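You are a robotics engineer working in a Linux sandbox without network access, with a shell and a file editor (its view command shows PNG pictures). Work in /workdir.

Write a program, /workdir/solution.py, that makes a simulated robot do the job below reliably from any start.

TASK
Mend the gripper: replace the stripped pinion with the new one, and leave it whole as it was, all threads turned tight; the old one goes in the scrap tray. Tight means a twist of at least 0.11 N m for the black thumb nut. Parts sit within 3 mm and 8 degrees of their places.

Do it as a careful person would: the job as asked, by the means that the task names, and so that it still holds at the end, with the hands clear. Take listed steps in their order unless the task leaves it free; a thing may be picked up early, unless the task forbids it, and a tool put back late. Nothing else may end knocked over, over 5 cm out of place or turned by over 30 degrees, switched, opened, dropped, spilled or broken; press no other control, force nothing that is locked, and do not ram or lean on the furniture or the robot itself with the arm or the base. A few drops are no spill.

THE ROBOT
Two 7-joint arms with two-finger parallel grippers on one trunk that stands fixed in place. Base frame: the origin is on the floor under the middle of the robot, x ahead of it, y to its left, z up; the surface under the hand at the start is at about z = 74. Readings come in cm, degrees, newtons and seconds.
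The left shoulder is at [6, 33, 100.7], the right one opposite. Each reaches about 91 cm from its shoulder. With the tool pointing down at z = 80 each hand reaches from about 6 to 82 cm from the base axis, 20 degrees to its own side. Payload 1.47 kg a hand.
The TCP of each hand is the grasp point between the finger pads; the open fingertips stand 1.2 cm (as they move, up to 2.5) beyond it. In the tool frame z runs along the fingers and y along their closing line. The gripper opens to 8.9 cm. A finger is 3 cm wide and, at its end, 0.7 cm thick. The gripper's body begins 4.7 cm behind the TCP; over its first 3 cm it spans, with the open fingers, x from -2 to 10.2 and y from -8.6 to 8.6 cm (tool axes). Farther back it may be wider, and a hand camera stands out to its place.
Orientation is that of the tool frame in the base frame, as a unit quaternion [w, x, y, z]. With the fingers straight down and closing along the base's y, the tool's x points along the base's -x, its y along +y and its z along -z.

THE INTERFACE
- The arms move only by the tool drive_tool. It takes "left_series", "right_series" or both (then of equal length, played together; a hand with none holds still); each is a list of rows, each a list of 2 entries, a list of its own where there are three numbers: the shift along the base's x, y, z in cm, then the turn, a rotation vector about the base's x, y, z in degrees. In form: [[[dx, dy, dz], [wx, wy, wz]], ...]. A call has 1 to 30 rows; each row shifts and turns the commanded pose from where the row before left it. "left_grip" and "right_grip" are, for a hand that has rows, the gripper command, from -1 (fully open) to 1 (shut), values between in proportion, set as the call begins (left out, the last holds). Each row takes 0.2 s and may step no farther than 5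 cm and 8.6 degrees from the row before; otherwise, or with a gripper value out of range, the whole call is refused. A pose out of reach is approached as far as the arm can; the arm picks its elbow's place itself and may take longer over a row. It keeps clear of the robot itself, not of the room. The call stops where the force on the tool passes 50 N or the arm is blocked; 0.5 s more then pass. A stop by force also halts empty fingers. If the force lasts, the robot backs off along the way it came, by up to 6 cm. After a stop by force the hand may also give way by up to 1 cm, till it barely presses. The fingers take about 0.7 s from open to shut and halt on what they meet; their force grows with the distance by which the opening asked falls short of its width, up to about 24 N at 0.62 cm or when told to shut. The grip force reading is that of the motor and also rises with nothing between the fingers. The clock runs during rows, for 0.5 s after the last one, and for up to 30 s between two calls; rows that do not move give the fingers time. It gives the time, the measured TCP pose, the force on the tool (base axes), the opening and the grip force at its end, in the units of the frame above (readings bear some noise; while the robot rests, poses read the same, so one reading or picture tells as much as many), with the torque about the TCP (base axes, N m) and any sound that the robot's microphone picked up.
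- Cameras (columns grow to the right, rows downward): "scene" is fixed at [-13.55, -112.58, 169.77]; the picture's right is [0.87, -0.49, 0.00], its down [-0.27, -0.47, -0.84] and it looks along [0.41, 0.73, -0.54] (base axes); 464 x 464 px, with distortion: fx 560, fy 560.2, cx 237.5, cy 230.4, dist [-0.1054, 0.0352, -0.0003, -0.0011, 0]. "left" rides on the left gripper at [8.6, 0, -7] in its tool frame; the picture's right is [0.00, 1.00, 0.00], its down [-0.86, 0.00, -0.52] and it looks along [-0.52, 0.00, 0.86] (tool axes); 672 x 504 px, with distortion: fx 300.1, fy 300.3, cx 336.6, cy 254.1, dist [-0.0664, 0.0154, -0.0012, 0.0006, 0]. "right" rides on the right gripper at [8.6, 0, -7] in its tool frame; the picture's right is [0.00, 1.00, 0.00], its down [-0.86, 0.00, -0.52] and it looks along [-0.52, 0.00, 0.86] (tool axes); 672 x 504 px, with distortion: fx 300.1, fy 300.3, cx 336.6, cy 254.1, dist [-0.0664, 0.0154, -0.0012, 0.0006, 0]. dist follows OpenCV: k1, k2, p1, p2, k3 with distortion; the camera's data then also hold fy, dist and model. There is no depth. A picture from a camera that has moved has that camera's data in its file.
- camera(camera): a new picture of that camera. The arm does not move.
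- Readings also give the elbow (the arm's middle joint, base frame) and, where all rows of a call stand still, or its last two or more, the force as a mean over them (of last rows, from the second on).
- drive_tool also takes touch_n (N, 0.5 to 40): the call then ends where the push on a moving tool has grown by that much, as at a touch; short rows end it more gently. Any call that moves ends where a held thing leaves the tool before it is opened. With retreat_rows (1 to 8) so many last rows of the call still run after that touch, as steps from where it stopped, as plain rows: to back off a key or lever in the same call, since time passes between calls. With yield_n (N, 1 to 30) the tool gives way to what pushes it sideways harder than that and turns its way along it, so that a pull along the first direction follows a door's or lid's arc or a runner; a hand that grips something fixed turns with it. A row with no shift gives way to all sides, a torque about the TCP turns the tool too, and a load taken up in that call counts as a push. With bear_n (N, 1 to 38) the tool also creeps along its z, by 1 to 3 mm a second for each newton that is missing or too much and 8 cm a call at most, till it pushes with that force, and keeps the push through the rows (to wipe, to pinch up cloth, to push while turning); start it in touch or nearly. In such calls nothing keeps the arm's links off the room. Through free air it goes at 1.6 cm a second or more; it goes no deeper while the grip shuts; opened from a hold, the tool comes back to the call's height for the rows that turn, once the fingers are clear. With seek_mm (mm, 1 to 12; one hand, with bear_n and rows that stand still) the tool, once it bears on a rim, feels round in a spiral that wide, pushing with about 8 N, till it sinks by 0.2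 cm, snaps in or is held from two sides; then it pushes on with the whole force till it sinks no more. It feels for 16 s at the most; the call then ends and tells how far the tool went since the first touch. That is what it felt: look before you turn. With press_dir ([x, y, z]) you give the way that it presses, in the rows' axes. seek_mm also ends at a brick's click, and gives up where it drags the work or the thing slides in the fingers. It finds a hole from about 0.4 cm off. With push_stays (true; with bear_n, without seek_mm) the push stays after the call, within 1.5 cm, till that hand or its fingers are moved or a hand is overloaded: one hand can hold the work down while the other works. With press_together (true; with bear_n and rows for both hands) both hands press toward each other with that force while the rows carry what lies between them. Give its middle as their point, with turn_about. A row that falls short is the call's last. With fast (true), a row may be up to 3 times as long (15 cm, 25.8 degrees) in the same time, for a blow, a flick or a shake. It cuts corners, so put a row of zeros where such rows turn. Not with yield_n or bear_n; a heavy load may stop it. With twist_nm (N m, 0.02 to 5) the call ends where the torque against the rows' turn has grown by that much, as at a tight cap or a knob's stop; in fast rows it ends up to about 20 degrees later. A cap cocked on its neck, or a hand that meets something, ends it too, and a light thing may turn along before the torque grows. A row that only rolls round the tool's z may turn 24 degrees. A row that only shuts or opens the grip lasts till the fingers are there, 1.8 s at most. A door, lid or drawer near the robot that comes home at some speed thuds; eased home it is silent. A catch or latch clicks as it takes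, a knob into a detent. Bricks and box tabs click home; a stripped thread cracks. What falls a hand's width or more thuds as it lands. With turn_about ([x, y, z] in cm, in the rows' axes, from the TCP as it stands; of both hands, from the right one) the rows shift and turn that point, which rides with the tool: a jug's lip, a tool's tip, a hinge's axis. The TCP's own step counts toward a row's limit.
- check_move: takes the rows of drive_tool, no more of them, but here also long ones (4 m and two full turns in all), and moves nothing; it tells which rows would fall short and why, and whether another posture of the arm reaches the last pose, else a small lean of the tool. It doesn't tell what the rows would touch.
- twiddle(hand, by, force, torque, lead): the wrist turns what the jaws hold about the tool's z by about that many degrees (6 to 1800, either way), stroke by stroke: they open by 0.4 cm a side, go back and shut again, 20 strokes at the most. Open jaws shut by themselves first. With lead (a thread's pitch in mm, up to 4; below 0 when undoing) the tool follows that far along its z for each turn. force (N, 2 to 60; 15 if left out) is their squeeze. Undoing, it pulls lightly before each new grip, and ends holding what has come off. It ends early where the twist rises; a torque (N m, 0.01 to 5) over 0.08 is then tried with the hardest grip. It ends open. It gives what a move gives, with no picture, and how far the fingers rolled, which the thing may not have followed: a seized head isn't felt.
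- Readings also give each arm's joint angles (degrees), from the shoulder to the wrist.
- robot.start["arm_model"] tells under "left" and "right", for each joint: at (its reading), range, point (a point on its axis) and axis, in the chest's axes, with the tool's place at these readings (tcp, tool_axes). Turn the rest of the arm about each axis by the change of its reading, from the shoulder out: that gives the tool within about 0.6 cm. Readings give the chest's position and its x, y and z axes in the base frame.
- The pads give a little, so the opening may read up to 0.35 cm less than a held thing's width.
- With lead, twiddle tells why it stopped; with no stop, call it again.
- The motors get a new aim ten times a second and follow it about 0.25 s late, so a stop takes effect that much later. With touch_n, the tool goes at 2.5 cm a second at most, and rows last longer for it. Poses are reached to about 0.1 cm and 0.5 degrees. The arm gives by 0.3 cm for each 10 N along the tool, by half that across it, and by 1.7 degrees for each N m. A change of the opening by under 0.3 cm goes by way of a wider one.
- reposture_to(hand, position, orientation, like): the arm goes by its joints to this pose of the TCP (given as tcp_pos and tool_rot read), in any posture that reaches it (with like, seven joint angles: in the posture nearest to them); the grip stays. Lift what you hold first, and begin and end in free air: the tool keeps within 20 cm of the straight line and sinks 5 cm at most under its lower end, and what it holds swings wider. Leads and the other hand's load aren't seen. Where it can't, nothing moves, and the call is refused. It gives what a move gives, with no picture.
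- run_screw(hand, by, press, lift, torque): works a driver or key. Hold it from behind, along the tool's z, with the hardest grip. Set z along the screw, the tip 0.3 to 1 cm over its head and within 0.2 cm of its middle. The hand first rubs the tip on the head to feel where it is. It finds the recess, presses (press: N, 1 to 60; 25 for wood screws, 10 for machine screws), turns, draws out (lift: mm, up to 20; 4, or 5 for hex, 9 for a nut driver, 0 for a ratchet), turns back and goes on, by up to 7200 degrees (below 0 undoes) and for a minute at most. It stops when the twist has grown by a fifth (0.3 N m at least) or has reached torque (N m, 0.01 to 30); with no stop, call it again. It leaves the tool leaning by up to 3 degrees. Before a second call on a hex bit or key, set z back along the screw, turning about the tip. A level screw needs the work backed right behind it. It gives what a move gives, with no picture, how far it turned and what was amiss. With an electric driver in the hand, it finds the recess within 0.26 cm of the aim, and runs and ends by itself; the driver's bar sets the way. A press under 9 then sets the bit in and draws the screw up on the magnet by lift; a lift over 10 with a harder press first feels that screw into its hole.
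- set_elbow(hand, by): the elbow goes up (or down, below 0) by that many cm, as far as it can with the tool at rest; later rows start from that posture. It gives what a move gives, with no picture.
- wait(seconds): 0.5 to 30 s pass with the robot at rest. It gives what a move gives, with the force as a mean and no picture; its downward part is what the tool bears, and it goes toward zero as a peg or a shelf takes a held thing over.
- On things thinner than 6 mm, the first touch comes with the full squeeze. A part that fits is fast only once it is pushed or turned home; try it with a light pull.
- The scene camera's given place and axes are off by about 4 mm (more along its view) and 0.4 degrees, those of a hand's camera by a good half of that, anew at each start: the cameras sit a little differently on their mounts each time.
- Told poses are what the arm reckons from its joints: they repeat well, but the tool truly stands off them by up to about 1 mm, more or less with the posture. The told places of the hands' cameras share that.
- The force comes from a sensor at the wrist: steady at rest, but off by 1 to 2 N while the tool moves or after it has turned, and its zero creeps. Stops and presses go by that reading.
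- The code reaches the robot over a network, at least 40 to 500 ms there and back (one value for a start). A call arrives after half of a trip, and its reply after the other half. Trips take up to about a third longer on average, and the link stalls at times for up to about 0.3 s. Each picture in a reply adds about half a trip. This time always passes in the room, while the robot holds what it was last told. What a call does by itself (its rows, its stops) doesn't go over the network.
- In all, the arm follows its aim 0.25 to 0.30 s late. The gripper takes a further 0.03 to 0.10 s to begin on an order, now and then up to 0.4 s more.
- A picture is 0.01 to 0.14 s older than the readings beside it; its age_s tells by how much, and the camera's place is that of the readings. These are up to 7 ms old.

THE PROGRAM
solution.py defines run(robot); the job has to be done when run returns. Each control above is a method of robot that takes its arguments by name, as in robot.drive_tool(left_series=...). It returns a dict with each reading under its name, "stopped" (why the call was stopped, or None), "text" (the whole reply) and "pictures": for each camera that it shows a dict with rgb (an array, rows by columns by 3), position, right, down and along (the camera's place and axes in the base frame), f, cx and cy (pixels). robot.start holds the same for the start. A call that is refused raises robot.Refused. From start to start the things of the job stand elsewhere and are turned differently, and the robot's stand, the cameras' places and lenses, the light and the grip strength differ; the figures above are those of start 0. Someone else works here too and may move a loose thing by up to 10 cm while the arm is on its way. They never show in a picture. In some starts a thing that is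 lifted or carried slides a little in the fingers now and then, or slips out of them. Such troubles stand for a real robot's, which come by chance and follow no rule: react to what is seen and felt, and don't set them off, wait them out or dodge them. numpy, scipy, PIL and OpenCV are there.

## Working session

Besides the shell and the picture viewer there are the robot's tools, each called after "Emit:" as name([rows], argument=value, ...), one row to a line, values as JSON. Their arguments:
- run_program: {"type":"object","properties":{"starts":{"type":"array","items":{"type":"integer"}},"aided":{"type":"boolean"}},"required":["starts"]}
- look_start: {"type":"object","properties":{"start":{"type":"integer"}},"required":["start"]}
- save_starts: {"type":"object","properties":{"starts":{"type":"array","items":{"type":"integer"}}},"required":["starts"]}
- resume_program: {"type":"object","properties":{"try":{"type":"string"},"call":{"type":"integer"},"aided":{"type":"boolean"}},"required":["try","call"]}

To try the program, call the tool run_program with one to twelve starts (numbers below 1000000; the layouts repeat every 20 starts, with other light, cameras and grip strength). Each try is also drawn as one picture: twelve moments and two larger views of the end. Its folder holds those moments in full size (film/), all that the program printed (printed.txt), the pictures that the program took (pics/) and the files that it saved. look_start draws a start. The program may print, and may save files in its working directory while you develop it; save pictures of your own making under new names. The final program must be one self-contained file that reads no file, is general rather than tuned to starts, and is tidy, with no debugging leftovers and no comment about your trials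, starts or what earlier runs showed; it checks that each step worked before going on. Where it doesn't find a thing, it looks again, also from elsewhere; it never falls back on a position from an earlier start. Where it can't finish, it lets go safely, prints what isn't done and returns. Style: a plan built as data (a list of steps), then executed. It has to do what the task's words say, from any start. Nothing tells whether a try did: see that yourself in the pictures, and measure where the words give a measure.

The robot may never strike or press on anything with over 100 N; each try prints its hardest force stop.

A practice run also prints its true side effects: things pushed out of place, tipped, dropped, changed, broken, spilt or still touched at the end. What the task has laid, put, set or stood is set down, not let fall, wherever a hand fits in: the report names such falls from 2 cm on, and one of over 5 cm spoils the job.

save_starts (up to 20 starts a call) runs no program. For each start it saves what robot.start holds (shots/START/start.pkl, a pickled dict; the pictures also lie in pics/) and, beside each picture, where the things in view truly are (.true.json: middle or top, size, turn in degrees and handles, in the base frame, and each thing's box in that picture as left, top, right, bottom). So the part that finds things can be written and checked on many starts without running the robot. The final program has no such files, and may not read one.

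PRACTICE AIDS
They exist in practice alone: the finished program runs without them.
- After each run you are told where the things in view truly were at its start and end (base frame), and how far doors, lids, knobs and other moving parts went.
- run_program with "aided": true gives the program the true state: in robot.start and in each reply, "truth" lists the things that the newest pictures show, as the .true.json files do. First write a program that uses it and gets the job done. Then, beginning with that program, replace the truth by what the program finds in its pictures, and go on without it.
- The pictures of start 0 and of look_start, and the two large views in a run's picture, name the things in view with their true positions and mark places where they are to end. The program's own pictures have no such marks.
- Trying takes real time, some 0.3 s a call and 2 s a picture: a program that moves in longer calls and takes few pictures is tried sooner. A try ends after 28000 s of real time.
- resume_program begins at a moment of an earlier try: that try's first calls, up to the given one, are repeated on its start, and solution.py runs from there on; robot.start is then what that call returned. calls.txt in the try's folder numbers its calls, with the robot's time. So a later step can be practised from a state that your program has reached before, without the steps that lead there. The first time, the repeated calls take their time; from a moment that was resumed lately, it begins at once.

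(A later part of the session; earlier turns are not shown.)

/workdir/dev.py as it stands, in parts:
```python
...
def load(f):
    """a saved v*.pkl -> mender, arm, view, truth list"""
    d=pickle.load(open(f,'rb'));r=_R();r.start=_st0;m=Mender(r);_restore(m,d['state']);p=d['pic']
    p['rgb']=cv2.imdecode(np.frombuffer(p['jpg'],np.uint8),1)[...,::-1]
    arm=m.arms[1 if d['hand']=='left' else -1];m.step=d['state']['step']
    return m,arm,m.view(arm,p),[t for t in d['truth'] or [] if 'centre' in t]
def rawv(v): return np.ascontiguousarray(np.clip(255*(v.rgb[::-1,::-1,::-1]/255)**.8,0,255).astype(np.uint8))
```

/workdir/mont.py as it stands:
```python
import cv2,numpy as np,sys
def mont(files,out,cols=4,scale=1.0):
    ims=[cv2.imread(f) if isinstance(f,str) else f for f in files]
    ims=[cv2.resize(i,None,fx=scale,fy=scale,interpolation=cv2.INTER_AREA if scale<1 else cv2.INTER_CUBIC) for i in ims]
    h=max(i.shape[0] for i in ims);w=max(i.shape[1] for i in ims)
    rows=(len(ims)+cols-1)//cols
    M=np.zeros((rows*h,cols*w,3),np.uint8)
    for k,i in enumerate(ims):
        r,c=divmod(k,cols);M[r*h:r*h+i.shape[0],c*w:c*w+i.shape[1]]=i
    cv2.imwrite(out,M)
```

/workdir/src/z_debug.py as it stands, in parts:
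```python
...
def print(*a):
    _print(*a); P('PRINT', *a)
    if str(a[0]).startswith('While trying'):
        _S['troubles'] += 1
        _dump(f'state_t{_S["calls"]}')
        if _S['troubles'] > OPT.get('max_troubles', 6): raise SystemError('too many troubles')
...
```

Emit:
run_program(starts=[0,2,4,7,9,10,11,13], aided=true)

```text
start 0: the program ran to its end; ended at 205 s after 98 calls; force stops 0; side effects: wj grip body is still touched; picture: runs/013_start0/film.png
truly, at the start (base frame, cm): new pinion middle [55.7, 26.4, 76.0], turned 147.0 degrees; grey gear cover middle [48.0, 8.0, 80.6], turned -90.0 degrees; white toothed rack middle [46.2, 6.7, 80.2], turned -90.0 degrees; white toothed rack middle [49.8, 9.3, 80.2], turned 90.0 degrees; orange gripper finger middle [47.3, 4.6, 83.7], turned -90.0 degrees; black thumb nut middle [50.3, 3.2, 80.8], turned -90.0 degrees; orange gripper finger middle [48.7, 11.4, 83.7], turned 90.0 degrees; black thumb nut middle [45.7, 12.8, 80.8], turned -90.0 degrees; stripped pinion middle [48.0, 7.9, 80.2], turned -90.0 degrees; scrap tray top [46.5, -14.5, 75.2], turned -90.0 degrees; scrap tray middle [46.5, -14.5, 75.9], turned -90.0 degrees; teal gripper body middle [48.0, 8.0, 77.8], turned -90.0 degrees; grey work mat middle [44.5, 8.0, 74.9], turned -90.0 degrees
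truly, at the end (base frame, cm): new pinion middle [55.7, 26.4, 76.0], turned 147.0 degrees; grey gear cover middle [48.0, 8.1, 80.6], turned -90.0 degrees; white toothed rack middle [46.1, 6.8, 80.2], turned -90.0 degrees; white toothed rack middle [49.9, 9.3, 80.2], turned 90.0 degrees; orange gripper finger middle [35.6, -0.2, 78.2], turned -90.0 degrees; black thumb nut middle [50.3, 3.3, 80.8], turned -90.0 degrees; orange gripper finger middle [37.5, 15.1, 78.2], turned 0.0 degrees; black thumb nut middle [45.7, 12.9, 80.8], turned -90.0 degrees; stripped pinion middle [48.0, 7.9, 80.2], turned -95.0 degrees; scrap tray top [46.5, -14.5, 75.2], turned -90.0 degrees; teal gripper body middle [48.0, 8.1, 77.8], turned -90.0 degrees; grey work mat middle [44.5, 8.0, 74.9], turned -90.0 degrees; scrap tray middle [46.5, -14.5, 75.9], turned -90.0 degrees; gripper leaflet middle [79.7, 2.3, 87.3], turned -95.0 degrees
While trying to undo the right nut: the right arm fell short of its goal
While trying to undo the right nut: the right arm fell short of its goal
SystemError: too many troubles

start 2: the program ran to its end; ended at 1053 s after 509 calls; force stops 0; side effects: none; picture: runs/013_start2/film.png
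truly, at the start (base frame, cm): new pinion middle [34.4, 9.7, 76.0], turned -76.0 degrees; grey gear cover middle [43.0, 3.0, 80.6], turned -90.0 degrees; white toothed rack middle [41.2, 1.7, 80.2], turned -90.0 degrees; white toothed rack middle [44.8, 4.3, 80.2], turned 90.0 degrees; orange gripper finger middle [42.3, -0.4, 83.7], turned -90.0 degrees; black thumb nut middle [45.3, -1.8, 80.8], turned -90.0 degrees; orange gripper finger middle [43.7, 6.4, 83.7], turned 90.0 degrees; black thumb nut middle [40.7, 7.8, 80.8], turned -90.0 degrees; stripped pinion middle [43.0, 2.9, 80.2], turned -90.0 degrees; scrap tray top [41.5, -19.5, 75.2], turned -90.0 degrees; teal gripper body middle [43.0, 3.0, 77.8], turned -90.0 degrees; scrap tray middle [41.5, -19.5, 75.9], turned -90.0 degrees; grey work mat middle [39.5, 3.0, 74.9], turned -90.0 degrees
truly, at the end (base frame, cm): new pinion middle [43.2, 2.8, 80.2], turned -111.0 degrees; grey gear cover middle [43.3, 2.8, 80.6], turned -92.0 degrees; white toothed rack middle [41.2, 1.5, 80.2], turned -92.0 degrees; white toothed rack middle [45.2, 3.7, 80.2], turned 88.0 degrees; orange gripper finger middle [31.1, -4.6, 78.2], turned -90.0 degrees; black thumb nut middle [45.4, -2.1, 80.8], turned -107.0 degrees; orange gripper finger middle [26.9, 9.7, 78.2], turned 0.0 degrees; black thumb nut middle [41.1, 7.7, 80.8], turned -144.0 degrees; stripped pinion middle [41.4, -19.5, 76.4], turned -94.0 degrees; scrap tray top [41.6, -19.5, 75.2], turned -90.0 degrees; teal gripper body middle [43.2, 2.8, 77.8], turned -92.0 degrees; grey work mat middle [39.5, 3.0, 74.9], turned -90.0 degrees; scrap tray middle [41.6, -19.5, 75.9], turned -90.0 degrees; gripper leaflet middle [74.8, 0.5, 87.3], turned -74.0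 degrees
While trying to fit the new pinion: stopped in row 7 (left hand): the held thing left the tool; the commanded pose is now the measured one
The left nut is tightened to 0.20 N m.
The right nut is tightened to 0.17 N m.
While trying to check the racks: the racks do not stay in their places
SystemError: too many troubles

start 4: the program ran to its end; ended at 1033 s after 524 calls; force stops 0; side effects: none; picture: runs/013_start4/film.png
truly, at the start (base frame, cm): new pinion middle [51.4, 23.0, 76.0], turned 118.0 degrees; grey gear cover middle [43.0, 8.0, 80.6], turned -90.0 degrees; orange gripper finger middle [42.3, 4.6, 83.7], turned -90.0 degrees; black thumb nut middle [45.3, 3.2, 80.8], turned -90.0 degrees; orange gripper finger middle [43.7, 11.4, 83.7], turned 90.0 degrees; black thumb nut middle [40.7, 12.8, 80.8], turned -90.0 degrees; stripped pinion middle [43.0, 7.9, 80.2], turned -90.0 degrees; scrap tray top [54.6, 6.9, 75.2], turned 105.0 degrees; teal gripper body middle [43.0, 8.0, 77.8], turned -90.0 degrees; grey work mat middle [39.5, 8.0, 74.9], turned -90.0 degrees; scrap tray middle [54.6, 6.9, 75.9], turned 105.0 degrees
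truly, at the end (base frame, cm): new pinion middle [43.2, 8.3, 80.2], turned 93.0 degrees; grey gear cover middle [43.2, 8.3, 80.6], turned 90.0 degrees; white toothed rack middle [41.4, 7.0, 80.2], turned -90.0 degrees; white toothed rack middle [45.1, 9.6, 80.2], turned 91.0 degrees; orange gripper finger middle [42.5, 4.9, 83.7], turned -90.0 degrees; black thumb nut middle [45.5, 3.5, 80.8], turned -43.0 degrees; orange gripper finger middle [43.9, 11.7, 83.7], turned 90.0 degrees; black thumb nut middle [40.8, 13.0, 80.8], turned -157.0 degrees; stripped pinion middle [54.9, 7.0, 76.4], turned -2.0 degrees; scrap tray top [54.7, 6.9, 75.2], turned 105.0 degrees; teal gripper body middle [43.2, 8.3, 77.8], turned -89.0 degrees; grey work mat middle [39.6, 8.0, 74.9], turned -90.0 degrees
The left nut is tightened to 0.17 N m.
The right nut is tightened to 0.19 N m.
The gripper is mended and the stripped pinion is in the scrap tray.

start 7: the program ran to its end; ended at 945 s after 480 calls; force stops 0; side effects: none; picture: runs/013_start7/film.png
truly, at the start (base frame, cm): new pinion middle [50.5, 8.1, 76.0], turned -146.0 degrees; grey gear cover middle [58.0, 3.0, 80.6], turned -90.0 degrees; white toothed rack middle [56.2, 1.7, 80.2], turned -90.0 degrees; orange gripper finger middle [57.3, -0.4, 83.7], turned -90.0 degrees; black thumb nut middle [60.3, -1.8, 80.8], turned -90.0 degrees; orange gripper finger middle [58.7, 6.4, 83.7], turned 90.0 degrees; black thumb nut middle [55.7, 7.8, 80.8], turned -90.0 degrees; stripped pinion middle [58.0, 2.9, 80.2], turned -90.0 degrees; scrap tray top [68.6, -4.2, 75.2], turned 89.0 degrees; teal gripper body middle [58.0, 3.0, 77.8], turned -90.0 degrees; grey work mat middle [54.5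, 3.0, 74.9], turned -90.0 degrees; scrap tray middle [68.6, -4.2, 75.9], turned 89.0 degrees
truly, at the end (base frame, cm): new pinion middle [58.6, 2.9, 80.2], turned 167.0 degrees; grey gear cover middle [58.6, 2.9, 80.6], turned -90.0 degrees; white toothed rack middle [56.7, 1.6, 80.2], turned -89.0 degrees; white toothed rack middle [60.5, 3.6, 80.2], turned 90.0 degrees; orange gripper finger middle [46.4, -4.6, 78.2], turned -90.0 degrees; black thumb nut middle [60.9, -1.9, 80.8], turned -69.0 degrees; orange gripper finger middle [42.9, 8.8, 78.2], turned 0.0 degrees; black thumb nut middle [56.2, 7.7, 80.8], turned -143.0 degrees; stripped pinion middle [68.5, -4.1, 76.4], turned -124.0 degrees; scrap tray top [68.6, -4.2, 75.2], turned 89.0 degrees; teal gripper body middle [58.5, 2.9, 77.8], turned -90.0 degrees; grey work mat middle [54.5, 3.0, 74.9], turned -90.0 degrees; scrap tray middle [68.6, -4.2, 75.9], turned 89.0 degrees; gripper leaflet middle [89.0, -1.0, 87.3], turned -81.0 degrees
While trying to undo the left nut: there is no free spot for the left nut
The left nut is tightened to 0.20 N m.
The right nut is tightened to 0.21 N m.
While trying to check the racks: the racks do not stay in their places
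SystemError: too many troubles

start 9: the program ran to its end; ended at 192 s after 97 calls; force stops 0; side effects: wj grip body is still touched; picture: runs/013_start9/film.png
truly, at the start (base frame, cm): new pinion middle [32.8, 20.6, 76.0], turned 5.0 degrees; grey gear cover middle [43.0, 13.0, 80.6], turned -90.0 degrees; white toothed rack middle [41.2, 11.7, 80.2], turned -90.0 degrees; white toothed rack middle [44.8, 14.3, 80.2], turned 90.0 degrees; orange gripper finger middle [42.3, 9.6, 83.7], turned -90.0 degrees; black thumb nut middle [45.3, 8.2, 80.8], turned -90.0 degrees; orange gripper finger middle [43.7, 16.4, 83.7], turned 90.0 degrees; black thumb nut middle [40.7, 17.8, 80.8], turned -90.0 degrees; stripped pinion middle [43.0, 12.9, 80.2], turned -90.0 degrees; scrap tray top [41.5, -9.5, 75.2], turned -90.0 degrees; teal gripper body middle [43.0, 13.0, 77.8], turned -90.0 degrees; scrap tray middle [41.5, -9.5, 75.9], turned -90.0 degrees; grey work mat middle [39.5, 13.0, 74.9], turned -90.0 degrees
truly, at the end (base frame, cm): new pinion middle [32.8, 20.6, 76.0], turned 5.0 degrees; grey gear cover middle [42.8, 13.1, 80.6], turned -90.0 degrees; white toothed rack middle [40.9, 11.9, 80.2], turned -89.0 degrees; white toothed rack middle [44.7, 14.3, 80.2], turned 90.0 degrees; orange gripper finger middle [31.2, 5.3, 78.2], turned -90.0 degrees; black thumb nut middle [45.1, 8.3, 80.8], turned -90.0 degrees; orange gripper finger middle [29.5, 27.8, 78.2], turned 90.0 degrees; black thumb nut middle [40.5, 17.9, 80.8], turned -90.0 degrees; stripped pinion middle [42.8, 12.9, 80.2], turned -96.0 degrees; scrap tray top [41.5, -9.5, 75.2], turned -90.0 degrees; teal gripper body middle [42.8, 13.1, 77.8], turned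 -90.0 degrees; grey work mat middle [39.5, 13.0, 74.9], turned -90.0 degrees; scrap tray middle [41.5, -9.5, 75.9], turned -90.0 degrees; gripper leaflet middle [77.6, 3.4, 87.3], turned -104.0 degrees
While trying to undo the right nut: the right arm fell short of its goal
While trying to undo the right nut: the right arm fell short of its goal
SystemError: too many troubles

start 10: the program ran to its end; ended at 437 s after 221 calls; force stops 0; side effects: wj grip cover is still touched; picture: runs/013_start10/film.png
truly, at the start (base frame, cm): new pinion middle [46.0, -5.5, 76.0], turned 75.0 degrees; grey gear cover middle [53.0, -2.0, 80.6], turned -90.0 degrees; white toothed rack middle [51.2, -3.3, 80.2], turned -90.0 degrees; orange gripper finger middle [52.3, -5.4, 83.7], turned -90.0 degrees; black thumb nut middle [55.3, -6.8, 80.8], turned -90.0 degrees; orange gripper finger middle [53.7, 1.4, 83.7], turned 90.0 degrees; black thumb nut middle [50.7, 2.8, 80.8], turned -90.0 degrees; stripped pinion middle [53.0, -2.1, 80.2], turned -90.0 degrees; scrap tray top [51.5, -24.5, 75.2], turned -90.0 degrees; teal gripper body middle [53.0, -2.0, 77.8], turned -90.0 degrees; grey work mat middle [49.5, -2.0, 74.9], turned -90.0 degrees; scrap tray middle [51.5, -24.5, 75.9], turned -90.0 degrees; gripper leaflet middle [78.9, -6.6, 87.3], turned -89.0 degrees
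truly, at the end (base frame, cm): new pinion middle [46.0, -5.5, 76.0], turned 75.0 degrees; grey gear cover middle [58.3, 14.3, 78.9], turned -90.0 degrees; white toothed rack middle [51.3, -3.3, 80.2], turned -89.0 degrees; white toothed rack middle [55.0, -1.0, 80.2], turned 90.0 degrees; orange gripper finger middle [40.1, -11.9, 78.2], turned -90.0 degrees; black thumb nut middle [41.2, -25.5, 75.4], turned -45.0 degrees; orange gripper finger middle [41.9, 5.2, 78.2], turned 0.0 degrees; stripped pinion middle [53.1, -2.3, 80.2], turned -96.0 degrees; scrap tray top [51.5, -24.5, 75.2], turned -90.0 degrees; teal gripper body middle [53.1, -2.1, 77.8], turned -90.0 degrees; grey work mat middle [49.5, -2.0, 74.9], turned -90.0 degrees; gripper leaflet middle [78.9, -6.6, 87.3], turned -89.0 degrees; scrap tray middle [51.5, -24.5, 75.9], turned -90.0 degrees
While trying to undo the left nut: there is no free spot for the left nut
While trying to lift off the cover: there is no free spot for the cover
SystemError: too many troubles

start 11: the program ran to its end; ended at 419 s after 190 calls; force stops 0; side effects: wj grip body is still touched; picture: runs/013_start11/film.png
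truly, at the start (base frame, cm): new pinion middle [50.5, 3.4, 76.0], turned 32.0 degrees; grey gear cover middle [43.0, 3.0, 80.6], turned -90.0 degrees; white toothed rack middle [41.2, 1.7, 80.2], turned -90.0 degrees; orange gripper finger middle [42.3, -0.4, 83.7], turned -90.0 degrees; black thumb nut middle [45.3, -1.8, 80.8], turned -90.0 degrees; orange gripper finger middle [43.7, 6.4, 83.7], turned 90.0 degrees; black thumb nut middle [40.7, 7.8, 80.8], turned -90.0 degrees; stripped pinion middle [43.0, 2.9, 80.2], turned -90.0 degrees; scrap tray top [31.0, 9.8, 75.2], turned -92.0 degrees; teal gripper body middle [43.0, 3.0, 77.8], turned -90.0 degrees; scrap tray middle [31.0, 9.8, 75.9], turned -92.0 degrees; grey work mat middle [39.5, 3.0, 74.9], turned -90.0 degrees; gripper leaflet middle [74.6, 1.9, 87.3], turned -71.0 degrees
truly, at the end (base frame, cm): new pinion middle [50.5, 3.4, 76.0], turned 32.0 degrees; grey gear cover middle [43.0, 3.0, 80.6], turned -90.0 degrees; white toothed rack middle [41.1, 1.8, 80.2], turned -90.0 degrees; white toothed rack middle [45.0, 4.1, 80.2], turned 90.0 degrees; orange gripper finger middle [31.1, -4.6, 78.2], turned -90.0 degrees; black thumb nut middle [36.6, -9.9, 75.4], turned -68.0 degrees; black thumb nut middle [48.3, 15.2, 75.4], turned 34.0 degrees; stripped pinion middle [43.0, 2.8, 80.2], turned -98.0 degrees; scrap tray top [31.0, 9.8, 75.2], turned -92.0 degrees; teal gripper body middle [43.0, 3.0, 77.8], turned -90.0 degrees; grey work mat middle [39.5, 3.0, 74.9], turned -90.0 degrees; scrap tray middle [31.0, 9.8, 75.9], turned -92.0 degrees; gripper leaflet middle [74.6, 1.9, 87.3], turned -71.0 degrees
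While trying to undo the left nut: the left nut has left the hand
While trying to undo the left nut: stopped in row 1 (left hand): the held thing left the tool; the commanded pose is now the measured one
SystemError: too many troubles

start 13: the program ran to its end; ended at 451 s after 211 calls; force stops 0; side effects: wj grip cover is still touched; picture: runs/013_start13/film.png
truly, at the start (base frame, cm): new pinion middle [63.5, 2.3, 76.0], turned 154.0 degrees; grey gear cover middle [53.0, 8.0, 80.6], turned -90.0 degrees; orange gripper finger middle [52.3, 4.6, 83.7], turned -90.0 degrees; black thumb nut middle [55.3, 3.2, 80.8], turned -90.0 degrees; orange gripper finger middle [53.7, 11.4, 83.7], turned 90.0 degrees; black thumb nut middle [50.7, 12.8, 80.8], turned -90.0 degrees; stripped pinion middle [53.0, 7.9, 80.2], turned -90.0 degrees; scrap tray top [51.5, -14.5, 75.2], turned -90.0 degrees; teal gripper body middle [53.0, 8.0, 77.8], turned -90.0 degrees; grey work mat middle [49.5, 8.0, 74.9], turned -90.0 degrees; scrap tray middle [51.5, -14.5, 75.9], turned -90.0 degrees
truly, at the end (base frame, cm): new pinion middle [63.5, 2.4, 76.0], turned 154.0 degrees; grey gear cover middle [41.1, -17.1, 82.1], turned -90.0 degrees; white toothed rack middle [50.9, 6.7, 80.2], turned -90.0 degrees; white toothed rack middle [54.7, 9.1, 80.2], turned 91.0 degrees; orange gripper finger middle [41.0, 0.0, 78.2], turned -90.0 degrees; black thumb nut middle [39.2, -7.2, 75.4], turned -38.0 degrees; orange gripper finger middle [42.9, 16.3, 78.2], turned 90.0 degrees; black thumb nut middle [42.0, 23.4, 75.4], turned -115.0 degrees; stripped pinion middle [52.8, 7.8, 80.2], turned -94.0 degrees; scrap tray top [51.5, -14.5, 75.2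], turned -90.0 degrees; scrap tray middle [51.5, -14.5, 75.9], turned -90.0 degrees; grey work mat middle [49.5, 8.0, 74.9], turned -90.0 degrees; teal gripper body middle [52.8, 7.9, 77.8], turned -90.0 degrees
While trying to lift off the cover: there is no free spot for the cover
While trying to lift off the cover: there is no free spot for the cover
SystemError: too many troubles
```

```bash
cd /workdir; cat > lg.sh <<'E'
#!/bin/bash
# lg.sh run_start pattern before after
grep -E -B${3:-6} -A${4:-0} -m${5:-9} -- "$2" runs/${1/_/_start}/log.txt | sed 's/true yaw/ty/; s/  */ /g; s/, /,/g; s/-0\.0\([],]\)/0\1/g; s/\([[,]\)0\.0\([],]\)/\10\2/g; s/\([[,]\)0\.0\([],]\)/\10\2/g; s/stopped in row/row/; s/ (left hand)//; s/ (right hand)//; s/ {}//; s/left_grip\|right_grip/grip/; s/ [0-9.]*s$//' | tr -d "'" | cut -c1-190
E
chmod +x lg.sh; ./lg.sh 013_0 PRINT 7 0 1; echo; ./lg.sh 013_2 PRINT 9 24 1
```

```text
 sight gripper body True [48.01 8.07 74.81 -0.41 0.01 0.04] err [ 0.01 -0.03 0.03] ty -90.0 tilt 0 sup [0.92]
 sight right nut True [-0. 0. -0.08 0. -0.05 0.02] err [-0.02 -0.05 -0.08] ty -90.0 tilt 0 sup [0.89]
#88 191.1 r n3 d[0.03,0.01,-3.31,-0.03,-0.03,0.23] -> [50.21,3.27,85.1] [89.8,-0.2,0.1] F [-0.3,-0.2,-0.6] Tz 0.0 g 2.99 0.0 j7 153.4 
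#89 camera right
 sight gripper body True [47.99 8.06 74.81 -0.38 0.05 0.12] err [-0.01 -0.05 0.03] ty -90.0 tilt 0 sup [0.94]
 sight right nut True [-0.01 -0. -0.05 -0. -0.08 0.05] err [-0.03 -0.07 -0.06] ty -90.0 tilt 0 sup [0.83]
#90 193.2 r n7 d[0.01,-0.03,-0.02,-0.1,0,-42.6] -> [50.24,3.1,85.18] [66.5,-0.1,0.1] F [0.2,-0.1,-0.4] Tz -0.01 g 2.99 0.0 j7 174.8 right hand out of reach,approached as far as the arm can: 
PRINT While trying to undo the right nut: the right arm fell short of its goal

#265 camera left
 sight new pinion True [34.51 9.66 74.81 -1.22 0.01 0.01] err [ 0.11 -0.04 0. ] ty -76.0 tilt 0 sup [0.9]
#266 557.9 l n3 d[0.04,-0.02,-2.11,-0.09,-0.06,2.03] -> [34.51,9.68,81.89] [-59.3,0.3,0] F [-0.1,-0.6,0.4] Tz -0.03 g 2.96 0.0 j7 166.4 
#267 560.6 l n10 d[0,-0.01,-3.37,-0.09,-0.06,0.04] {touch_n: 4} -> [34.55,9.66,78.54] [-59.3,0.3,0] F [0.2,0.2,0] Tz -0.01 g 2.96 0.0 j7 155.3 
#268 561.7 l n1 d[0,0,0,0,0,0] {grip: 1.0} -> [34.52,9.66,78.57] [-59.3,-0.1,0.2] F [0.2,-0.1,-0.2] Tz -0.01 g 1.44 27.8 j7 155.9 
#269 camera left
 hold new pinion [-0.05 -0.07 -3.76 60.05 0.26 0.01] err [ 0.1 -0.04 0.04] ty -84.0 tilt 1 sup [0.69]
#270 564.6 l n9 d[0,0,1.9,0,0,0] {touch_n: 5} -> [34.53,9.67,80.52] [-59.3,-0.1,0.2] F [-0.3,-0.1,-0.4] Tz -0.01 g 1.44 27.9 j7 163.5 
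#271 566.7 l n10 d[8.54,-6.98,6.02,-0.1,-0.26,-26.04] -> [36.5,7.68,86.59] [-65.3,0,0] F [-0.4,-1.9,-0.2] Tz 0.0 g 0.0 22.6 j7 162.9 row 7: the held thing left the tool
PRINT While trying to fit the new pinion: row 7: the held thing left the tool; the commanded pose is now the measured one
#272 567.6 l n1 d[0,0,0,0,0,0] {grip: 1.0} -> [36.5,7.98,86.51] [-64.8,0,-0.2] F [0.2,-0.2,-0.1] Tz 0.01 g 0.0 22.9 j7 163.0 
#273 568.7 l n1 d[0,0,0,0,0,0] {grip: 0.44} -> [36.5,7.97,86.51] [-64.8,0,-0.2] F [0.2,-0.2,-0.2] Tz 0.0 g 2.48 0.1 j7 163.0 
#274 572.0 l n13 d[0,0,5.5,0,0,0] {touch_n: 15} -> [36.48,8.04,92.06] [-64.8,0,-0.2] F [-0.3,-0.1,0] Tz 0.0 g 2.48 0.1 j7 167.2 
#275 573.0 r n1 d[0,0,0,0,0,0] {grip: -1.0} -> [35.98,-40.03,99.85] [120.1,0.1,0.1] F [0.1,0.3,0.7] Tz 0.0 g 8.88 0.1 j7 72.1 
#276 575.0 l n6 d[-0.09,0.31,-1.28,0,0,-19.17] -> [36.42,8.33,90.76] [-84.1,0,-0.2] F [-0.3,0.1,0.2] Tz 0.0 g 2.48 0.0 j7 148.6 
#277 576.3 l n1 d[0,0,0,0,0,0] {grip: -1.0} -> [36.41,8.33,90.77] [-84.1,0,-0.2] F [-0.1,0.1,0.2] Tz 0.01 g 8.88 0.0 j7 148.6 
#278 camera left
#279 578.2 l n4 d[0,0,0,-0.1,0,-90.0] -> [36.43,8.33,90.75] [-174.3,-0.1,0.1] F [-0.2,-0.4,0] Tz 0.01 g 8.88 0.1 j7 69.4 
#280 camera left
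#281 580.0 l n4 d[0,0,0,-0.1,0,-90.0] -> [36.37,8.29,90.76] [95.6,0.2,0.2] F [-0.4,-0.1,0.4] Tz 0.0 g 8.88 0.1 j7 -7.2 
#282 camera left
#283 581.9 l n4 d[0,0,0,-0.1,0,-90.0] -> [36.4,8.29,90.8] [5.4,-0.1,0] F [0.3,0,-0.2] Tz 0.0 g 8.88 0.1 j7 -88.8 
#284 camera left
 identify new pinion True [34.16 9.74 74.81 -1.09 -0.03 -0. ] err [ 0.06 -0.06 0. ] ty -82.0 tilt 0 sup [0.88,0.84]
#285 591.2 l n30 d[-1.88,1.35,0,0.02,0.01,244.33] -> [34.6,9.47,90.72] [-109.8,0.1,0.1] F [-0.2,-0.1,-0.1] Tz 0.0 g 8.88 0.0 j7 128.4 
#286 593.9 l n10 d[-0.38,0.27,-6.73,-0.01,0,48.87] -> [34.25,9.74,84.03] [-61.2,0.1,0.1] F [0.1,0,0.1] Tz 0.01 g 8.88 0.1 j7 168.9 
#287 595.2 l n1 d[0,0,0,0,0,0] {grip: 0.33} -> [34.24,9.73,84.04] [-61.2,0.1,0.1] F [0.1,0.2,0.1] Tz 0.0 g 3.04 0.0 j7 168.9 
#288 camera left
 sight new pinion True [34.17 9.73 74.8 -1.08 0.01 0.01] err [ 0.07 -0.07 -0. ] ty -82.0 tilt 0 sup [0.88]
#289 597.1 l n3 d[-0.02,-0.01,-2.1,-0.04,0.02,-3.66] -> [34.21,9.74,81.89] [-64.7,0.1,-0.1] F [-0.2,0.2,0.2] Tz -0.01 g 3.04 0.1 j7 162.2 
#290 599.9 l n10 d[-0.01,0,-3.37,-0.02,-0.04,-0.04] {touch_n: 4} -> [34.22,9.75,78.6] [-64.7,0.1,-0.1] F [0,0.3,-0.1] Tz 0.0 g 3.04 0.1 j7 151.4 
#291 601.0 l n1 d[0,0,0,0,0,0] {grip: 1.0} -> [34.21,9.76,78.59] [-64.7,0.1,-0.1] F [-0.2,0.3,-0.3] Tz 0.0 g 1.44 27.9 j7 151.3 
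#292 camera left
 hold new pinion [ 0.05 -0. -3.78 59.91 -0.1 -0. ] err [ 0.1 -0.12 -0.01] ty -86.0 tilt 1 sup [0.65]
```

```bash
cd /workdir && ./lg.sh 013_11 PRINT 12 8 2 | grep -v "^ T"
```

```text
#179 395.0 l n7 d[0,0,0,0,0,135.0] {grip: 1.0} -> [40.79,7.93,83.34] [-44.7,0.2,-0.1] F [-3.6,4.4,2.5] Tz 0.0 g 1.55 21.8 j7 172.1 
#180 398.0 l n8 d[0,0,0.03,0,0,-135.0] {grip: 0.46} -> [40.97,7.84,83.36] [179.8,0.1,0] F [0.1,0.5,0.3] Tz 0.0 g 2.35 0.0 j7 37.5 
#181 400.3 l n7 d[0,0,0,0,0,135.0] {grip: 1.0} -> [40.78,7.89,83.37] [-44.8,0.3,0.1] F [-4.0,4.1,3.4] Tz -0.01 g 1.51 21.6 j7 172.3 
#182 403.3 l n8 d[0,0,0.03,0,0,-135.0] {grip: 0.46} -> [40.94,7.85,83.33] [179.7,0.1,-0.1] F [-0.6,0.2,0.1] Tz 0.01 g 2.35 0.2 j7 37.4 
#183 405.7 l n7 d[0,0,0,0,0,135.0] {grip: 1.0} -> [40.75,7.91,83.41] [-44.7,0.3,-0.1] F [-3.9,4.1,2.3] Tz 0.01 g 1.51 21.2 j7 172.1 
#184 408.6 l n8 d[0,0,0.01,0,0,-135.0] {grip: 0.46} -> [40.92,7.77,83.42] [179.8,0.1,0] F [-0.9,0.5,0.4] Tz -0.01 g 2.35 0.0 j7 37.5 
#185 411.0 l n7 d[0,0,0,0,0,135.0] {grip: 1.0} -> [40.73,7.93,83.39] [-44.8,0.1,0] F [-4.0,4.3,2.8] Tz 0.0 g 1.51 21.7 j7 171.8 
#186 413.5 l n9 d[0,0,0.7,0,0,0] {touch_n: 4} -> [40.94,7.85,84.11] [-45.2,-0.3,0] F [0.1,-0.1,0] Tz -0.01 g 1.51 22.7 j7 171.2 
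#187 camera left
 hold left nut [ 0.22 0.04 -2.69 45.2 0.2 0.25] err [0.16 0.07 0.06] ty 54.0 tilt 0 sup [0.6]
#188 415.2 l n2 d[0,0,1.0,0,0,0] -> [40.91,7.88,85.06] [-45.2,-0.3,0] F [0.1,0.2,-0.1] Tz 0.0 g 1.51 22.4 j7 171.0 
#189 418.0 l n10 d[7.38,7.53,-4.09,-0.2,-0.06,-44.93] -> [48.33,15.36,80.96] [-90.0,-0.3,-0.2] F [0.1,-0.7,-0.6] Tz 0.0 g 0.0 17.6 j7 113.7 
PRINT While trying to undo the left nut: the left nut has left the hand
#190 418.9 l n1 d[0,0,0,0,0,0] {grip: 1.0} -> [48.33,15.36,81.0] [-90.0,-0.3,-0.2] F [0.1,-0.6,-0.4] Tz 0.0 g 0.0 18.5 j7 113.7 row 1: the held thing left the tool
PRINT While trying to undo the left nut: row 1: the held thing left the tool; the commanded pose is now the measured one
too many troubles
END 418.9
```

```bash
cd /workdir && ./lg.sh 013_7 "STEP 10" 0 75 1 | grep -v "gripper body"| cut -c1-165
```

```text
=== STEP 10 centre the racks call 242 t 479.9
#243 484.5 r n18 d[-10.27,6.93,2.23,-0.05,0.11,120.12] -> [58.28,2.92,86.82] [-179.5,-0.1,-0.1] F [-0.6,0.4,-0.1] Tz -0.04 g 3.04 0.1 j7 6.3 
#244 485.9 r n1 d[0,0,0,0,0,0] {grip: -1.0} -> [58.29,2.92,86.82] [-179.5,-0.1,-0.1] F [-0.7,0.2,0] Tz -0.03 g 8.87 0.0 j7 6.4 
#245 camera right
 sight left rack True [ 0. -0.08 0. 0.3 -0.04 0.03] err [ 0.04 -0.01 -0.02] ty 91.0 tilt 0 sup [0.86]
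 sight right rack True [ 0.01 -0.15 0. 0.41 -0.73 -0.03] err [ 0.05 -0.01 -0.03] ty -89.0 tilt 0 sup [0.78]
#246 487.9 r n1 d[0,0,0,0,0,0] {grip: 0.57} -> [58.29,2.91,86.82] [-179.5,-0.1,-0.1] F [-0.3,0.3,0] Tz -0.03 g 1.93 0.2 j7 6.4 
#247 489.5 r n5 d[-3.23,-3.42,-0.47,-0.05,-0.05,0] -> [55.06,-0.5,86.29] [-179.5,-0.1,-0.1] F [-0.4,0.5,0] Tz -0.03 g 1.93 0.1 j7 1.4 
#248 492.2 r n10 d[-0.01,0.01,-3.33,-0.05,-0.05,0.03] {touch_n: 4} -> [55.11,-0.51,82.97] [-179.5,-0.2,-0.1] F [0.1,0,0.3] Tz 0.0 g 1.93 0.0 j7 0.2 
#249 493.2 r n1 d[0,0,0,0,0,0] {grip: 0.78} -> [55.1,-0.5,82.98] [-179.5,-0.2,-0.1] F [0,0.1,0.2] Tz 0.0 g 1.04 0.1 j7 0.2 
#250 494.2 r n1 d[0,0,0,0,0,0] {grip: 0.6} -> [55.11,-0.51,82.97] [-179.5,-0.2,-0.1] F [-0.1,-0.2,0.1] Tz 0.0 g 1.84 0.2 j7 0.2 
#251 495.7 r n4 d[0,0,3.0,0,0,0] -> [55.06,-0.51,86.03] [-179.5,-0.1,-0.1] F [0,0.3,0] Tz 0.0 g 1.84 0.0 j7 1.3 
#252 497.4 r n5 d[3.22,3.46,0.81,-0.05,-0.05,0.09] -> [58.34,3.01,86.77] [-179.5,-0.2,0] F [-0.2,0.2,0.1] Tz 0.01 g 1.84 0.0 j7 6.5 
#253 498.8 r n1 d[0,0,0,0,0,0] {grip: -1.0} -> [58.29,3.02,86.78] [-179.7,0.2,0.1] F [0,-0.2,-0.2] Tz 0.0 g 8.87 0.0 j7 6.5 
#254 camera right
 sight left rack True [ 0. -0.08 -0. 0.15 0.19 0.02] err [ 0.05 -0.03 -0.01] ty 91.0 tilt 0 sup [0.87]
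 sight right rack True [ 0.01 0.07 0. 0.47 -0.3 -0.03] err [ 0.05 -0.05 -0.02] ty -89.0 tilt 0 sup [0.78]
=== STEP 11 fit the new pinion call 254 t 498.8
#255 504.0 r n20 d[-22.29,-42.98,13.0,-0.04,-0.08,-60.54] -> [36.03,-40.02,99.79] [119.9,0.2,0.1] F [0.1,0,0] Tz 0.01 g 8.87 0.2 j7 10.7 
#256 508.2 l n17 d[14.52,-31.83,-15.71,0.04,-0.02,75.03] -> [50.44,8.12,84.02] [-45.0,-0.1,0] F [0,-2.0,0.2] Tz 0.0 g 3.04 0.1 j7 174.3 
#257 camera left
 sight new pinion True [50.56 8.18 74.78 -0.27 0.02 0. ] err [ 0.06 0.08 -0.02] ty -146.0 tilt 0 sup [0.86]
#258 509.9 l n3 d[0.1,0.03,-2.12,0.02,0.04,-6.37] -> [50.53,8.21,81.92] [-51.4,0,-0.1] F [-0.1,-1.4,0.1] Tz 0.0 g 3.04 0.0 j7 170.4 
#259 512.5 l n10 d[0.01,-0.01,-3.39,0.04,-0.02,0.02] {touch_n: 4} -> [50.54,8.18,78.45] [-51.3,0,-0.1] F [-0.1,-0.3,0.2] Tz 0.0 g 3.04 0.2 j7 171.1 
#260 513.8 l n1 d[0,0,0,0,0,0] {grip: 1.0} -> [50.53,8.23,78.47] [-51.3,0,-0.1] F [0.2,0.1,-0.1] Tz -0.01 g 1.51 28.0 j7 171.1 
#261 camera left
 hold new pinion [ 0.05 0.04 -3.69 59.92 -0.02 0.09] err [ 0.08 0.07 -0.01] ty -146.0 tilt 0 sup [0.66]
#262 516.4 l n9 d[0,0,1.9,0,0,0] {touch_n: 5} -> [50.56,8.23,80.38] [-51.3,0,-0.1] F [0,0.2,-0.6] Tz 0.0 g 1.51 27.9 j7 169.7 
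#263 519.1 l n10 d[7.63,-5.19,5.97,0.01,-0.1,-33.95] -> [58.19,2.96,86.37] [-85.4,-0.3,0.1] F [0.1,1.8,-0.3] Tz 0.01 g 1.51 28.0 j7 137.8 
#264 camera left
 sight_load new pinion [ 0.05 0.04 -3.69 59.92 -0.02 0.09] now 0.69 err [ 0.05 -0.02 -0.01] ty 180.0 tilt 0 sup [0.68]
#265 521.4 l n5 d[-0.04,0.13,-1.79,0.03,0.18,-0.17] -> [58.11,3.12,84.55] [-85.4,-0.1,-0.3] F [0.1,1.5,-0.7] Tz 0.01 g 1.51 28.1 j7 138.1 
#266 camera left
 sight_load new pinion [ 0.05 0.04 -3.69 59.92 -0.02 0.09] now 0.68 err [ 0.06 0.05 -0.03] ty 180.0 tilt 1 sup [0.71]
#267 523.4 l n4 d[0.03,-0.01,-0.34,0.04,-0.09,-0.08] -> [58.16,3.09,84.24] [-85.4,-0.1,-0.4] F [0.1,1.7,-0.4] Tz 0.02 g 1.51 28.2 j7 138.2 
#268 525.9 l n20 d[0,0.01,-1.85,0,-0.13,-0.07] {touch_n: 2.5} -> [58.18,3.1,83.63] [-85.4,-0.1,-0.4] F [-0.3,-0.3,-0.6] Tz -0.01 g 1.51 27.6 j7 138.2 row 9: TOUCH
#269 528.5 l n10 d[0,0,0,0,0,0] {bear_n: 3.0} -> [58.21,3.09,82.66] [-85.8,-0.1,-0.2] F [-0.8,-0.1,1.1] Tz 0.0 g 1.51 27.7 j7 137.7 
#270 529.4 l n1 d[0,0,0,0,0,0.31] -> [58.2,3.08,82.66] [-85.4,-0.1,-0.2] F [-0.5,0.2,2.3] Tz 0.0 g 1.51 28.3 j7 138.1 
#271 530.4 l n1 d[0,0,0,0,0,0] {grip: 0.33} -> [58.2,3.15,82.58] [-85.4,-0.1,-0.2] F [0.1,-0.1,0] Tz -0.01 g 3.04 0.1 j7 138.1 
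#272 532.0 l n5 d[0,0,5.5,0,0,0] -> [58.15,3.11,88.18] [-85.4,-0.1,-0.2] F [0,0,-0.3] Tz -0.02 g 3.04 0.1 j7 136.2 
#273 camera left
 sight new pinion True [0.01 0. 0.04 0. 0.05 0.02] err [0.01 0.02 0.01] ty 180.0 tilt 0 sup [0.86]
=== STEP 12 fit the cover call 273 t 532.0
#274 536.9 l n19 d[-22.16,36.9,11.66,0.03,-0.21,-34.73] -> [36.04,40.04,99.71] [-120.0,0,0.3] F [0,1.2,0] Tz -0.01 g 3.04 0.1 j7 42.9 
#275 540.2 r n13 d[11.35,16.46,-16.58,0.1,-0.03,-29.8] -> [47.31,-23.6,83.17] [90.1,0.2,0.2] F [0.5,-0.2,0.2] Tz 0.01 g 8.87 0.1 j7 55.3 
#276 541.4 r n1 d[0,0,0,0,0,0] {grip: -0.21} -> [47.31,-23.59,83.17] [90.2,0.2,0.2] F [0.5,-0.2,0] Tz 0.01 g 5.4 0.0 j7 55.3 
#277 camera right
 sight cover True [ 47.37 -23.53 74.76 -89.83 -0.03 -0.07] err [ 0.07 -0.03 -0.01] ty 180.0 tilt 0 sup [0.79]
#278 543.3 r n4 d[0.02,0.04,-3.04,0.1,-0.1,0.04] -> [47.43,-23.5,80.19] [90.1,0.2,0.3] F [0.5,-0.2,0] Tz 0.01 g 5.4 0.0 j7 54.5 
#279 545.5 r n8 d[-0.03,-0.01,-2.47,0.07,-0.13,0.04] {touch_n: 4} -> [47.38,-23.52,77.74] [90.2,-0.2,0.1] F [0,-0.2,0.1] Tz -0.01 g 5.4 0.1 j7 53.1 
#280 547.3 r n1 d[0,0,0,0,0,0] {grip: 1.0} -> [47.35,-23.52,77.82] [90.2,0,-0.2] F [0,0.1,1.0] Tz -0.01 g 4.0 27.9 j7 53.2 
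#281 camera right
 hold cover [ 0.13 -0.07 -3.03 -179.88 0.24 0.09] err [ 0.09 0. -0.08] ty -180.0 tilt 0 sup [0.76]
#282 550.0 r n9 d[0,0,1.9,0,0,0] {touch_n: 5} -> [47.37,-23.5,79.65] [90.2,0,-0.3] F [0,-0.1,-0.5] Tz 0.0 g 4.0 27.5 j7 54.0 
#283 554.1 r n17 d[10.94,26.58,7.3,-0.2,-0.06,90.16] -> [58.25,3.16,86.98] [-179.5,0.3,-0.3] F [-0.1,0.3,-0.1] Tz -0.02 g 4.0 27.9 j7 5.3 
#284 camera right
 sight_load cover [ 0.13 -0.07 -3.03 -179.88 0.24 0.09] now 0.75 err [ 0.01 0. -0. ] ty -90.0 tilt 1 sup [0.78]
#285 556.4 r n5 d[0.07,-0.13,-1.78,-0.12,-0.05,0.07] -> [58.42,2.93,85.14] [-179.5,0.1,0.1] F [-0.3,0.2,-0.2] Tz -0.01 g 4.0 27.6 j7 5.0 
#286 camera right
 sight_load cover [ 0.13 -0.07 -3.03 -179.88 0.24 0.09] now 0.75 err [-0.02 -0.01 -0.05] ty -90.0 tilt 0 sup [0.79]
#287 558.5 r n4 d[-0.02,0.05,-0.37,0.02,0.04,0.06] -> [58.37,3.06,84.79] [-179.5,0.1,0.1] F [-0.1,0.3,-0.3] Tz -0.02 g 4.0 28.2 j7 5.1 
#288 560.3 r n23 d[0,-0.02,-2.16,0.02,-0.03,0.02] {touch_n: 2.5} -> [58.37,3.06,84.39] [-179.5,0,0.1] F [0,-0.1,0.3] Tz 0.0 g 4.0 27.8 j7 5.1 row 6: TOUCH
#289 563.0 r n10 d[0,0,0,0,0,0] {bear_n: 3.0} -> [58.41,3.02,84.4] [-179.7,0.2,0.2] F [-0.9,-0.2,3.4] Tz 0.0 g 4.0 27.9 j7 5.2 
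#290 565.6 r n10 d[0,0,0,0,0,0] {bear_n: 3.0} -> [58.4,3.02,84.4] [-179.5,0.5,0.1] F [0.9,0,2.3] Tz -0.01 g 4.0 27.6 j7 4.9 
#291 568.2 r n10 d[0,0,0,0,0,0] {bear_n: 3.0} -> [58.4,2.98,83.76] [-179.7,0.5,0.2] F [-0.2,0,-0.3] Tz 0.0 g 4.0 28.0 j7 5.1 
#292 570.8 r n10 d[0,0,0,0,0,0] {bear_n: 3.0} -> [58.43,3.03,82.88] [-179.5,0,0.2] F [-0.2,-0.4,2.8] Tz 0.06 g 4.0 27.9 j7 5.1 
#293 571.9 r n1 d[0,0,0,0,0,0] {grip: -0.21} -> [58.4,3.03,82.69] [-179.5,0.1,0.2] F [0.1,-0.2,-0.1] Tz 0.01 g 5.4 0.0 j7 5.0 
#294 573.5 r n5 d[0,0,5.5,0,0,0] -> [58.4,3.02,88.24] [-179.5,0.1,0.1] F [0.2,0.2,-0.2] Tz 0.0 g 5.4 0.1 j7 6.9 
#295 camera right
```

```bash
cd /workdir && for s in 2 4 7; do echo "-- $s"; grep -E "STEP 1[0-9]|sight (left|right) rack" runs/013_start$s/log.txt | sed 's/true yaw/ty/; s/  */ /g' | cut -c1-60 | paste - - - | cut -c1-200; done; python - <<'E'
from dev import *
ims=[]
for f in ('7/v0266','7/v0273','7/v0295'):
    m,a,v,T=load(f'runs/013_start{f}.pkl')
    ims.append(rawv(v)[60:420,130:550]);print([(t['name'][-6:],t['centre'],t['yaw']) for t in T if 'rack' in t['name'] or 'body' in t['name'] or 'new' in t['name']])
mont(ims,'v/a.png',3,1.4)
E
```

```text
-- 2
=== STEP 10 centre the racks call 232 t 500.2	 sight left rack True [ 0.01 -0.1 -0. 0.28 0.77 0.03] err [ 	 sight right rack True [-0. -0.12 0. 0.04 -0.52 0.01] err [-
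 sight left rack True [ 0. -0.1 -0. 0.02 0.96 0.02] err [ 0.	 sight right rack True [-0.01 0.08 0. 0.28 -0.37 -0.01] err 	 sight left rack True [ 0.02 -0.13 -0. 0.08 0.67 0.02] err [
 sight right rack True [ 0. 0.08 0. 0.22 -0.64 -0.01] err [ 	 sight left rack True [ 0.02 -0.05 -0. 0.14 0.87 0.03] err [	 sight right rack True [-0. 0.08 0. 0.34 -0.49 -0.01] err [-
=== STEP 11 fit the new pinion call 262 t 546.7	=== STEP 12 fit the cover call 306 t 626.1	=== STEP 13 fit and tighten the left nut call 326 t 664.6
=== STEP 14 fit and tighten the right nut call 397 t 827.4	=== STEP 15 check the racks call 469 t 984.6	 sight left rack True [ 0.02 -0.58 -0. -0.07 0.78 0.01] err 
 sight right rack True [-0.01 0.18 -0. 0.01 -0.65 -0. ] err 	 sight left rack True [ 0.02 -0.03 -0. -0.04 1.01 0.01] err 	 sight right rack True [ 0.01 0.4 0. 0.02 0.22 -0. ] err [ 0
 sight left rack True [ 0.01 -0.41 -0. -0.06 0.63 0.01] err 	 sight right rack True [ 0.01 0.05 0. 0.03 0.1 -0.01] err [ 	 sight left rack True [ 0.02 -0.08 -0. -0.02 0.77 0. ] err [
 sight right rack True [ 0. 0.34 0. 0.03 -0.29 -0.01] err [ 		
-- 4
=== STEP 10 centre the racks call 233 t 477.0	 sight left rack True [ 0. -0.13 -0. -0.24 0.73 0.01] err [-	 sight right rack True [ 0.01 -0.11 0. 0.3 -0.26 -0.02] err 
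 sight left rack True [-0. -0.06 -0. -0.26 0.37 0.01] err [-	 sight right rack True [ 0.01 -0.11 0. 0.31 0.21 -0.02] err 	 sight left rack True [-0.01 -0.06 -0. -0.25 0.44 0.01] err 
 sight right rack True [ 0.01 0.01 0. 0.48 0.09 -0.02] err [	=== STEP 11 fit the new pinion call 254 t 510.4	=== STEP 12 fit the cover call 275 t 544.7
=== STEP 13 fit and tighten the left nut call 297 t 589.9	=== STEP 14 fit and tighten the right nut call 368 t 735.8	=== STEP 15 check the racks call 440 t 887.2
 sight left rack True [ 0.02 0.32 -0. -0.03 0.89 0. ] err [ 	 sight right rack True [-0. 0.24 -0. 0.05 -0.31 -0.01] err [	 sight left rack True [ 0.02 0.01 -0. -0.05 0.86 0.01] err [
 sight right rack True [-0.01 0.07 -0. 0.03 -0.52 -0. ] err 	=== STEP 16 press on the right finger call 456 t 915.9	 sight right rack True [ 0. 0.13 0. 0.06 -0.39 -0. ] err [ 0
=== STEP 17 press on the left finger call 482 t 961.3	 sight left rack True [0.01 0.1 0. 0.09 0.53 0. ] err [-0.02	=== STEP 18 inspect the gripper call 510 t 1009.5
=== STEP 19 take the hands away call 522 t 1024.5		
-- 7
=== STEP 10 centre the racks call 242 t 479.9	 sight left rack True [ 0. -0.08 0. 0.3 -0.04 0.03] err [ 0.	 sight right rack True [ 0.01 -0.15 0. 0.41 -0.73 -0.03] err
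 sight left rack True [ 0. -0.08 -0. 0.15 0.19 0.02] err [ 0	 sight right rack True [ 0.01 0.07 0. 0.47 -0.3 -0.03] err [	=== STEP 11 fit the new pinion call 254 t 498.8
=== STEP 12 fit the cover call 273 t 532.0	=== STEP 13 fit and tighten the left nut call 295 t 573.5	=== STEP 14 fit and tighten the right nut call 363 t 720.0
=== STEP 15 check the racks call 440 t 880.2	 sight left rack True [ 0.02 -0.34 -0. -0.08 1.02 0.01] err 	 sight right rack True [-0.01 0.23 -0. 0.04 -0.48 -0. ] err 
 sight left rack True [ 0.02 0.05 -0. -0.04 0.65 0. ] err [-	 sight right rack True [ 0. 0.47 0. 0.04 -0.14 0. ] err [ 0.	 sight left rack True [ 0.01 -0.48 -0. -0.04 0.5 0. ] err [-
 sight right rack True [-0. -0.03 0. 0.04 -0.27 -0.01] err [	 sight left rack True [ 0.01 -0. -0. -0.05 0.41 0. ] err [-0	 sight right rack True [ 0. 0.43 0. 0.03 -0.12 -0. ] err [ 0
[('pinion', [58.1, 3.1, 82.1], 180.0), ('d rack', [56.3, 1.6, 80.2], -89.0), ('d rack', [60.1, 4.2, 80.2], 91.0), ('r body', [58.2, 3.0, 77.8], -90.0)]
[('pinion', [58.2, 3.1, 80.2], 180.0), ('d rack', [56.3, 1.5, 80.2], -90.0), ('d rack', [60.1, 4.0, 80.2], 91.0), ('r body', [58.2, 3.1, 77.8], -90.0)]
[('pinion', [58.3, 3.0, 80.2], 179.0), ('d rack', [56.4, 1.4, 80.2], -90.0), ('d rack', [60.2, 3.9, 80.2], 91.0), ('r body', [58.3, 2.9, 77.8], -90.0)]
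```

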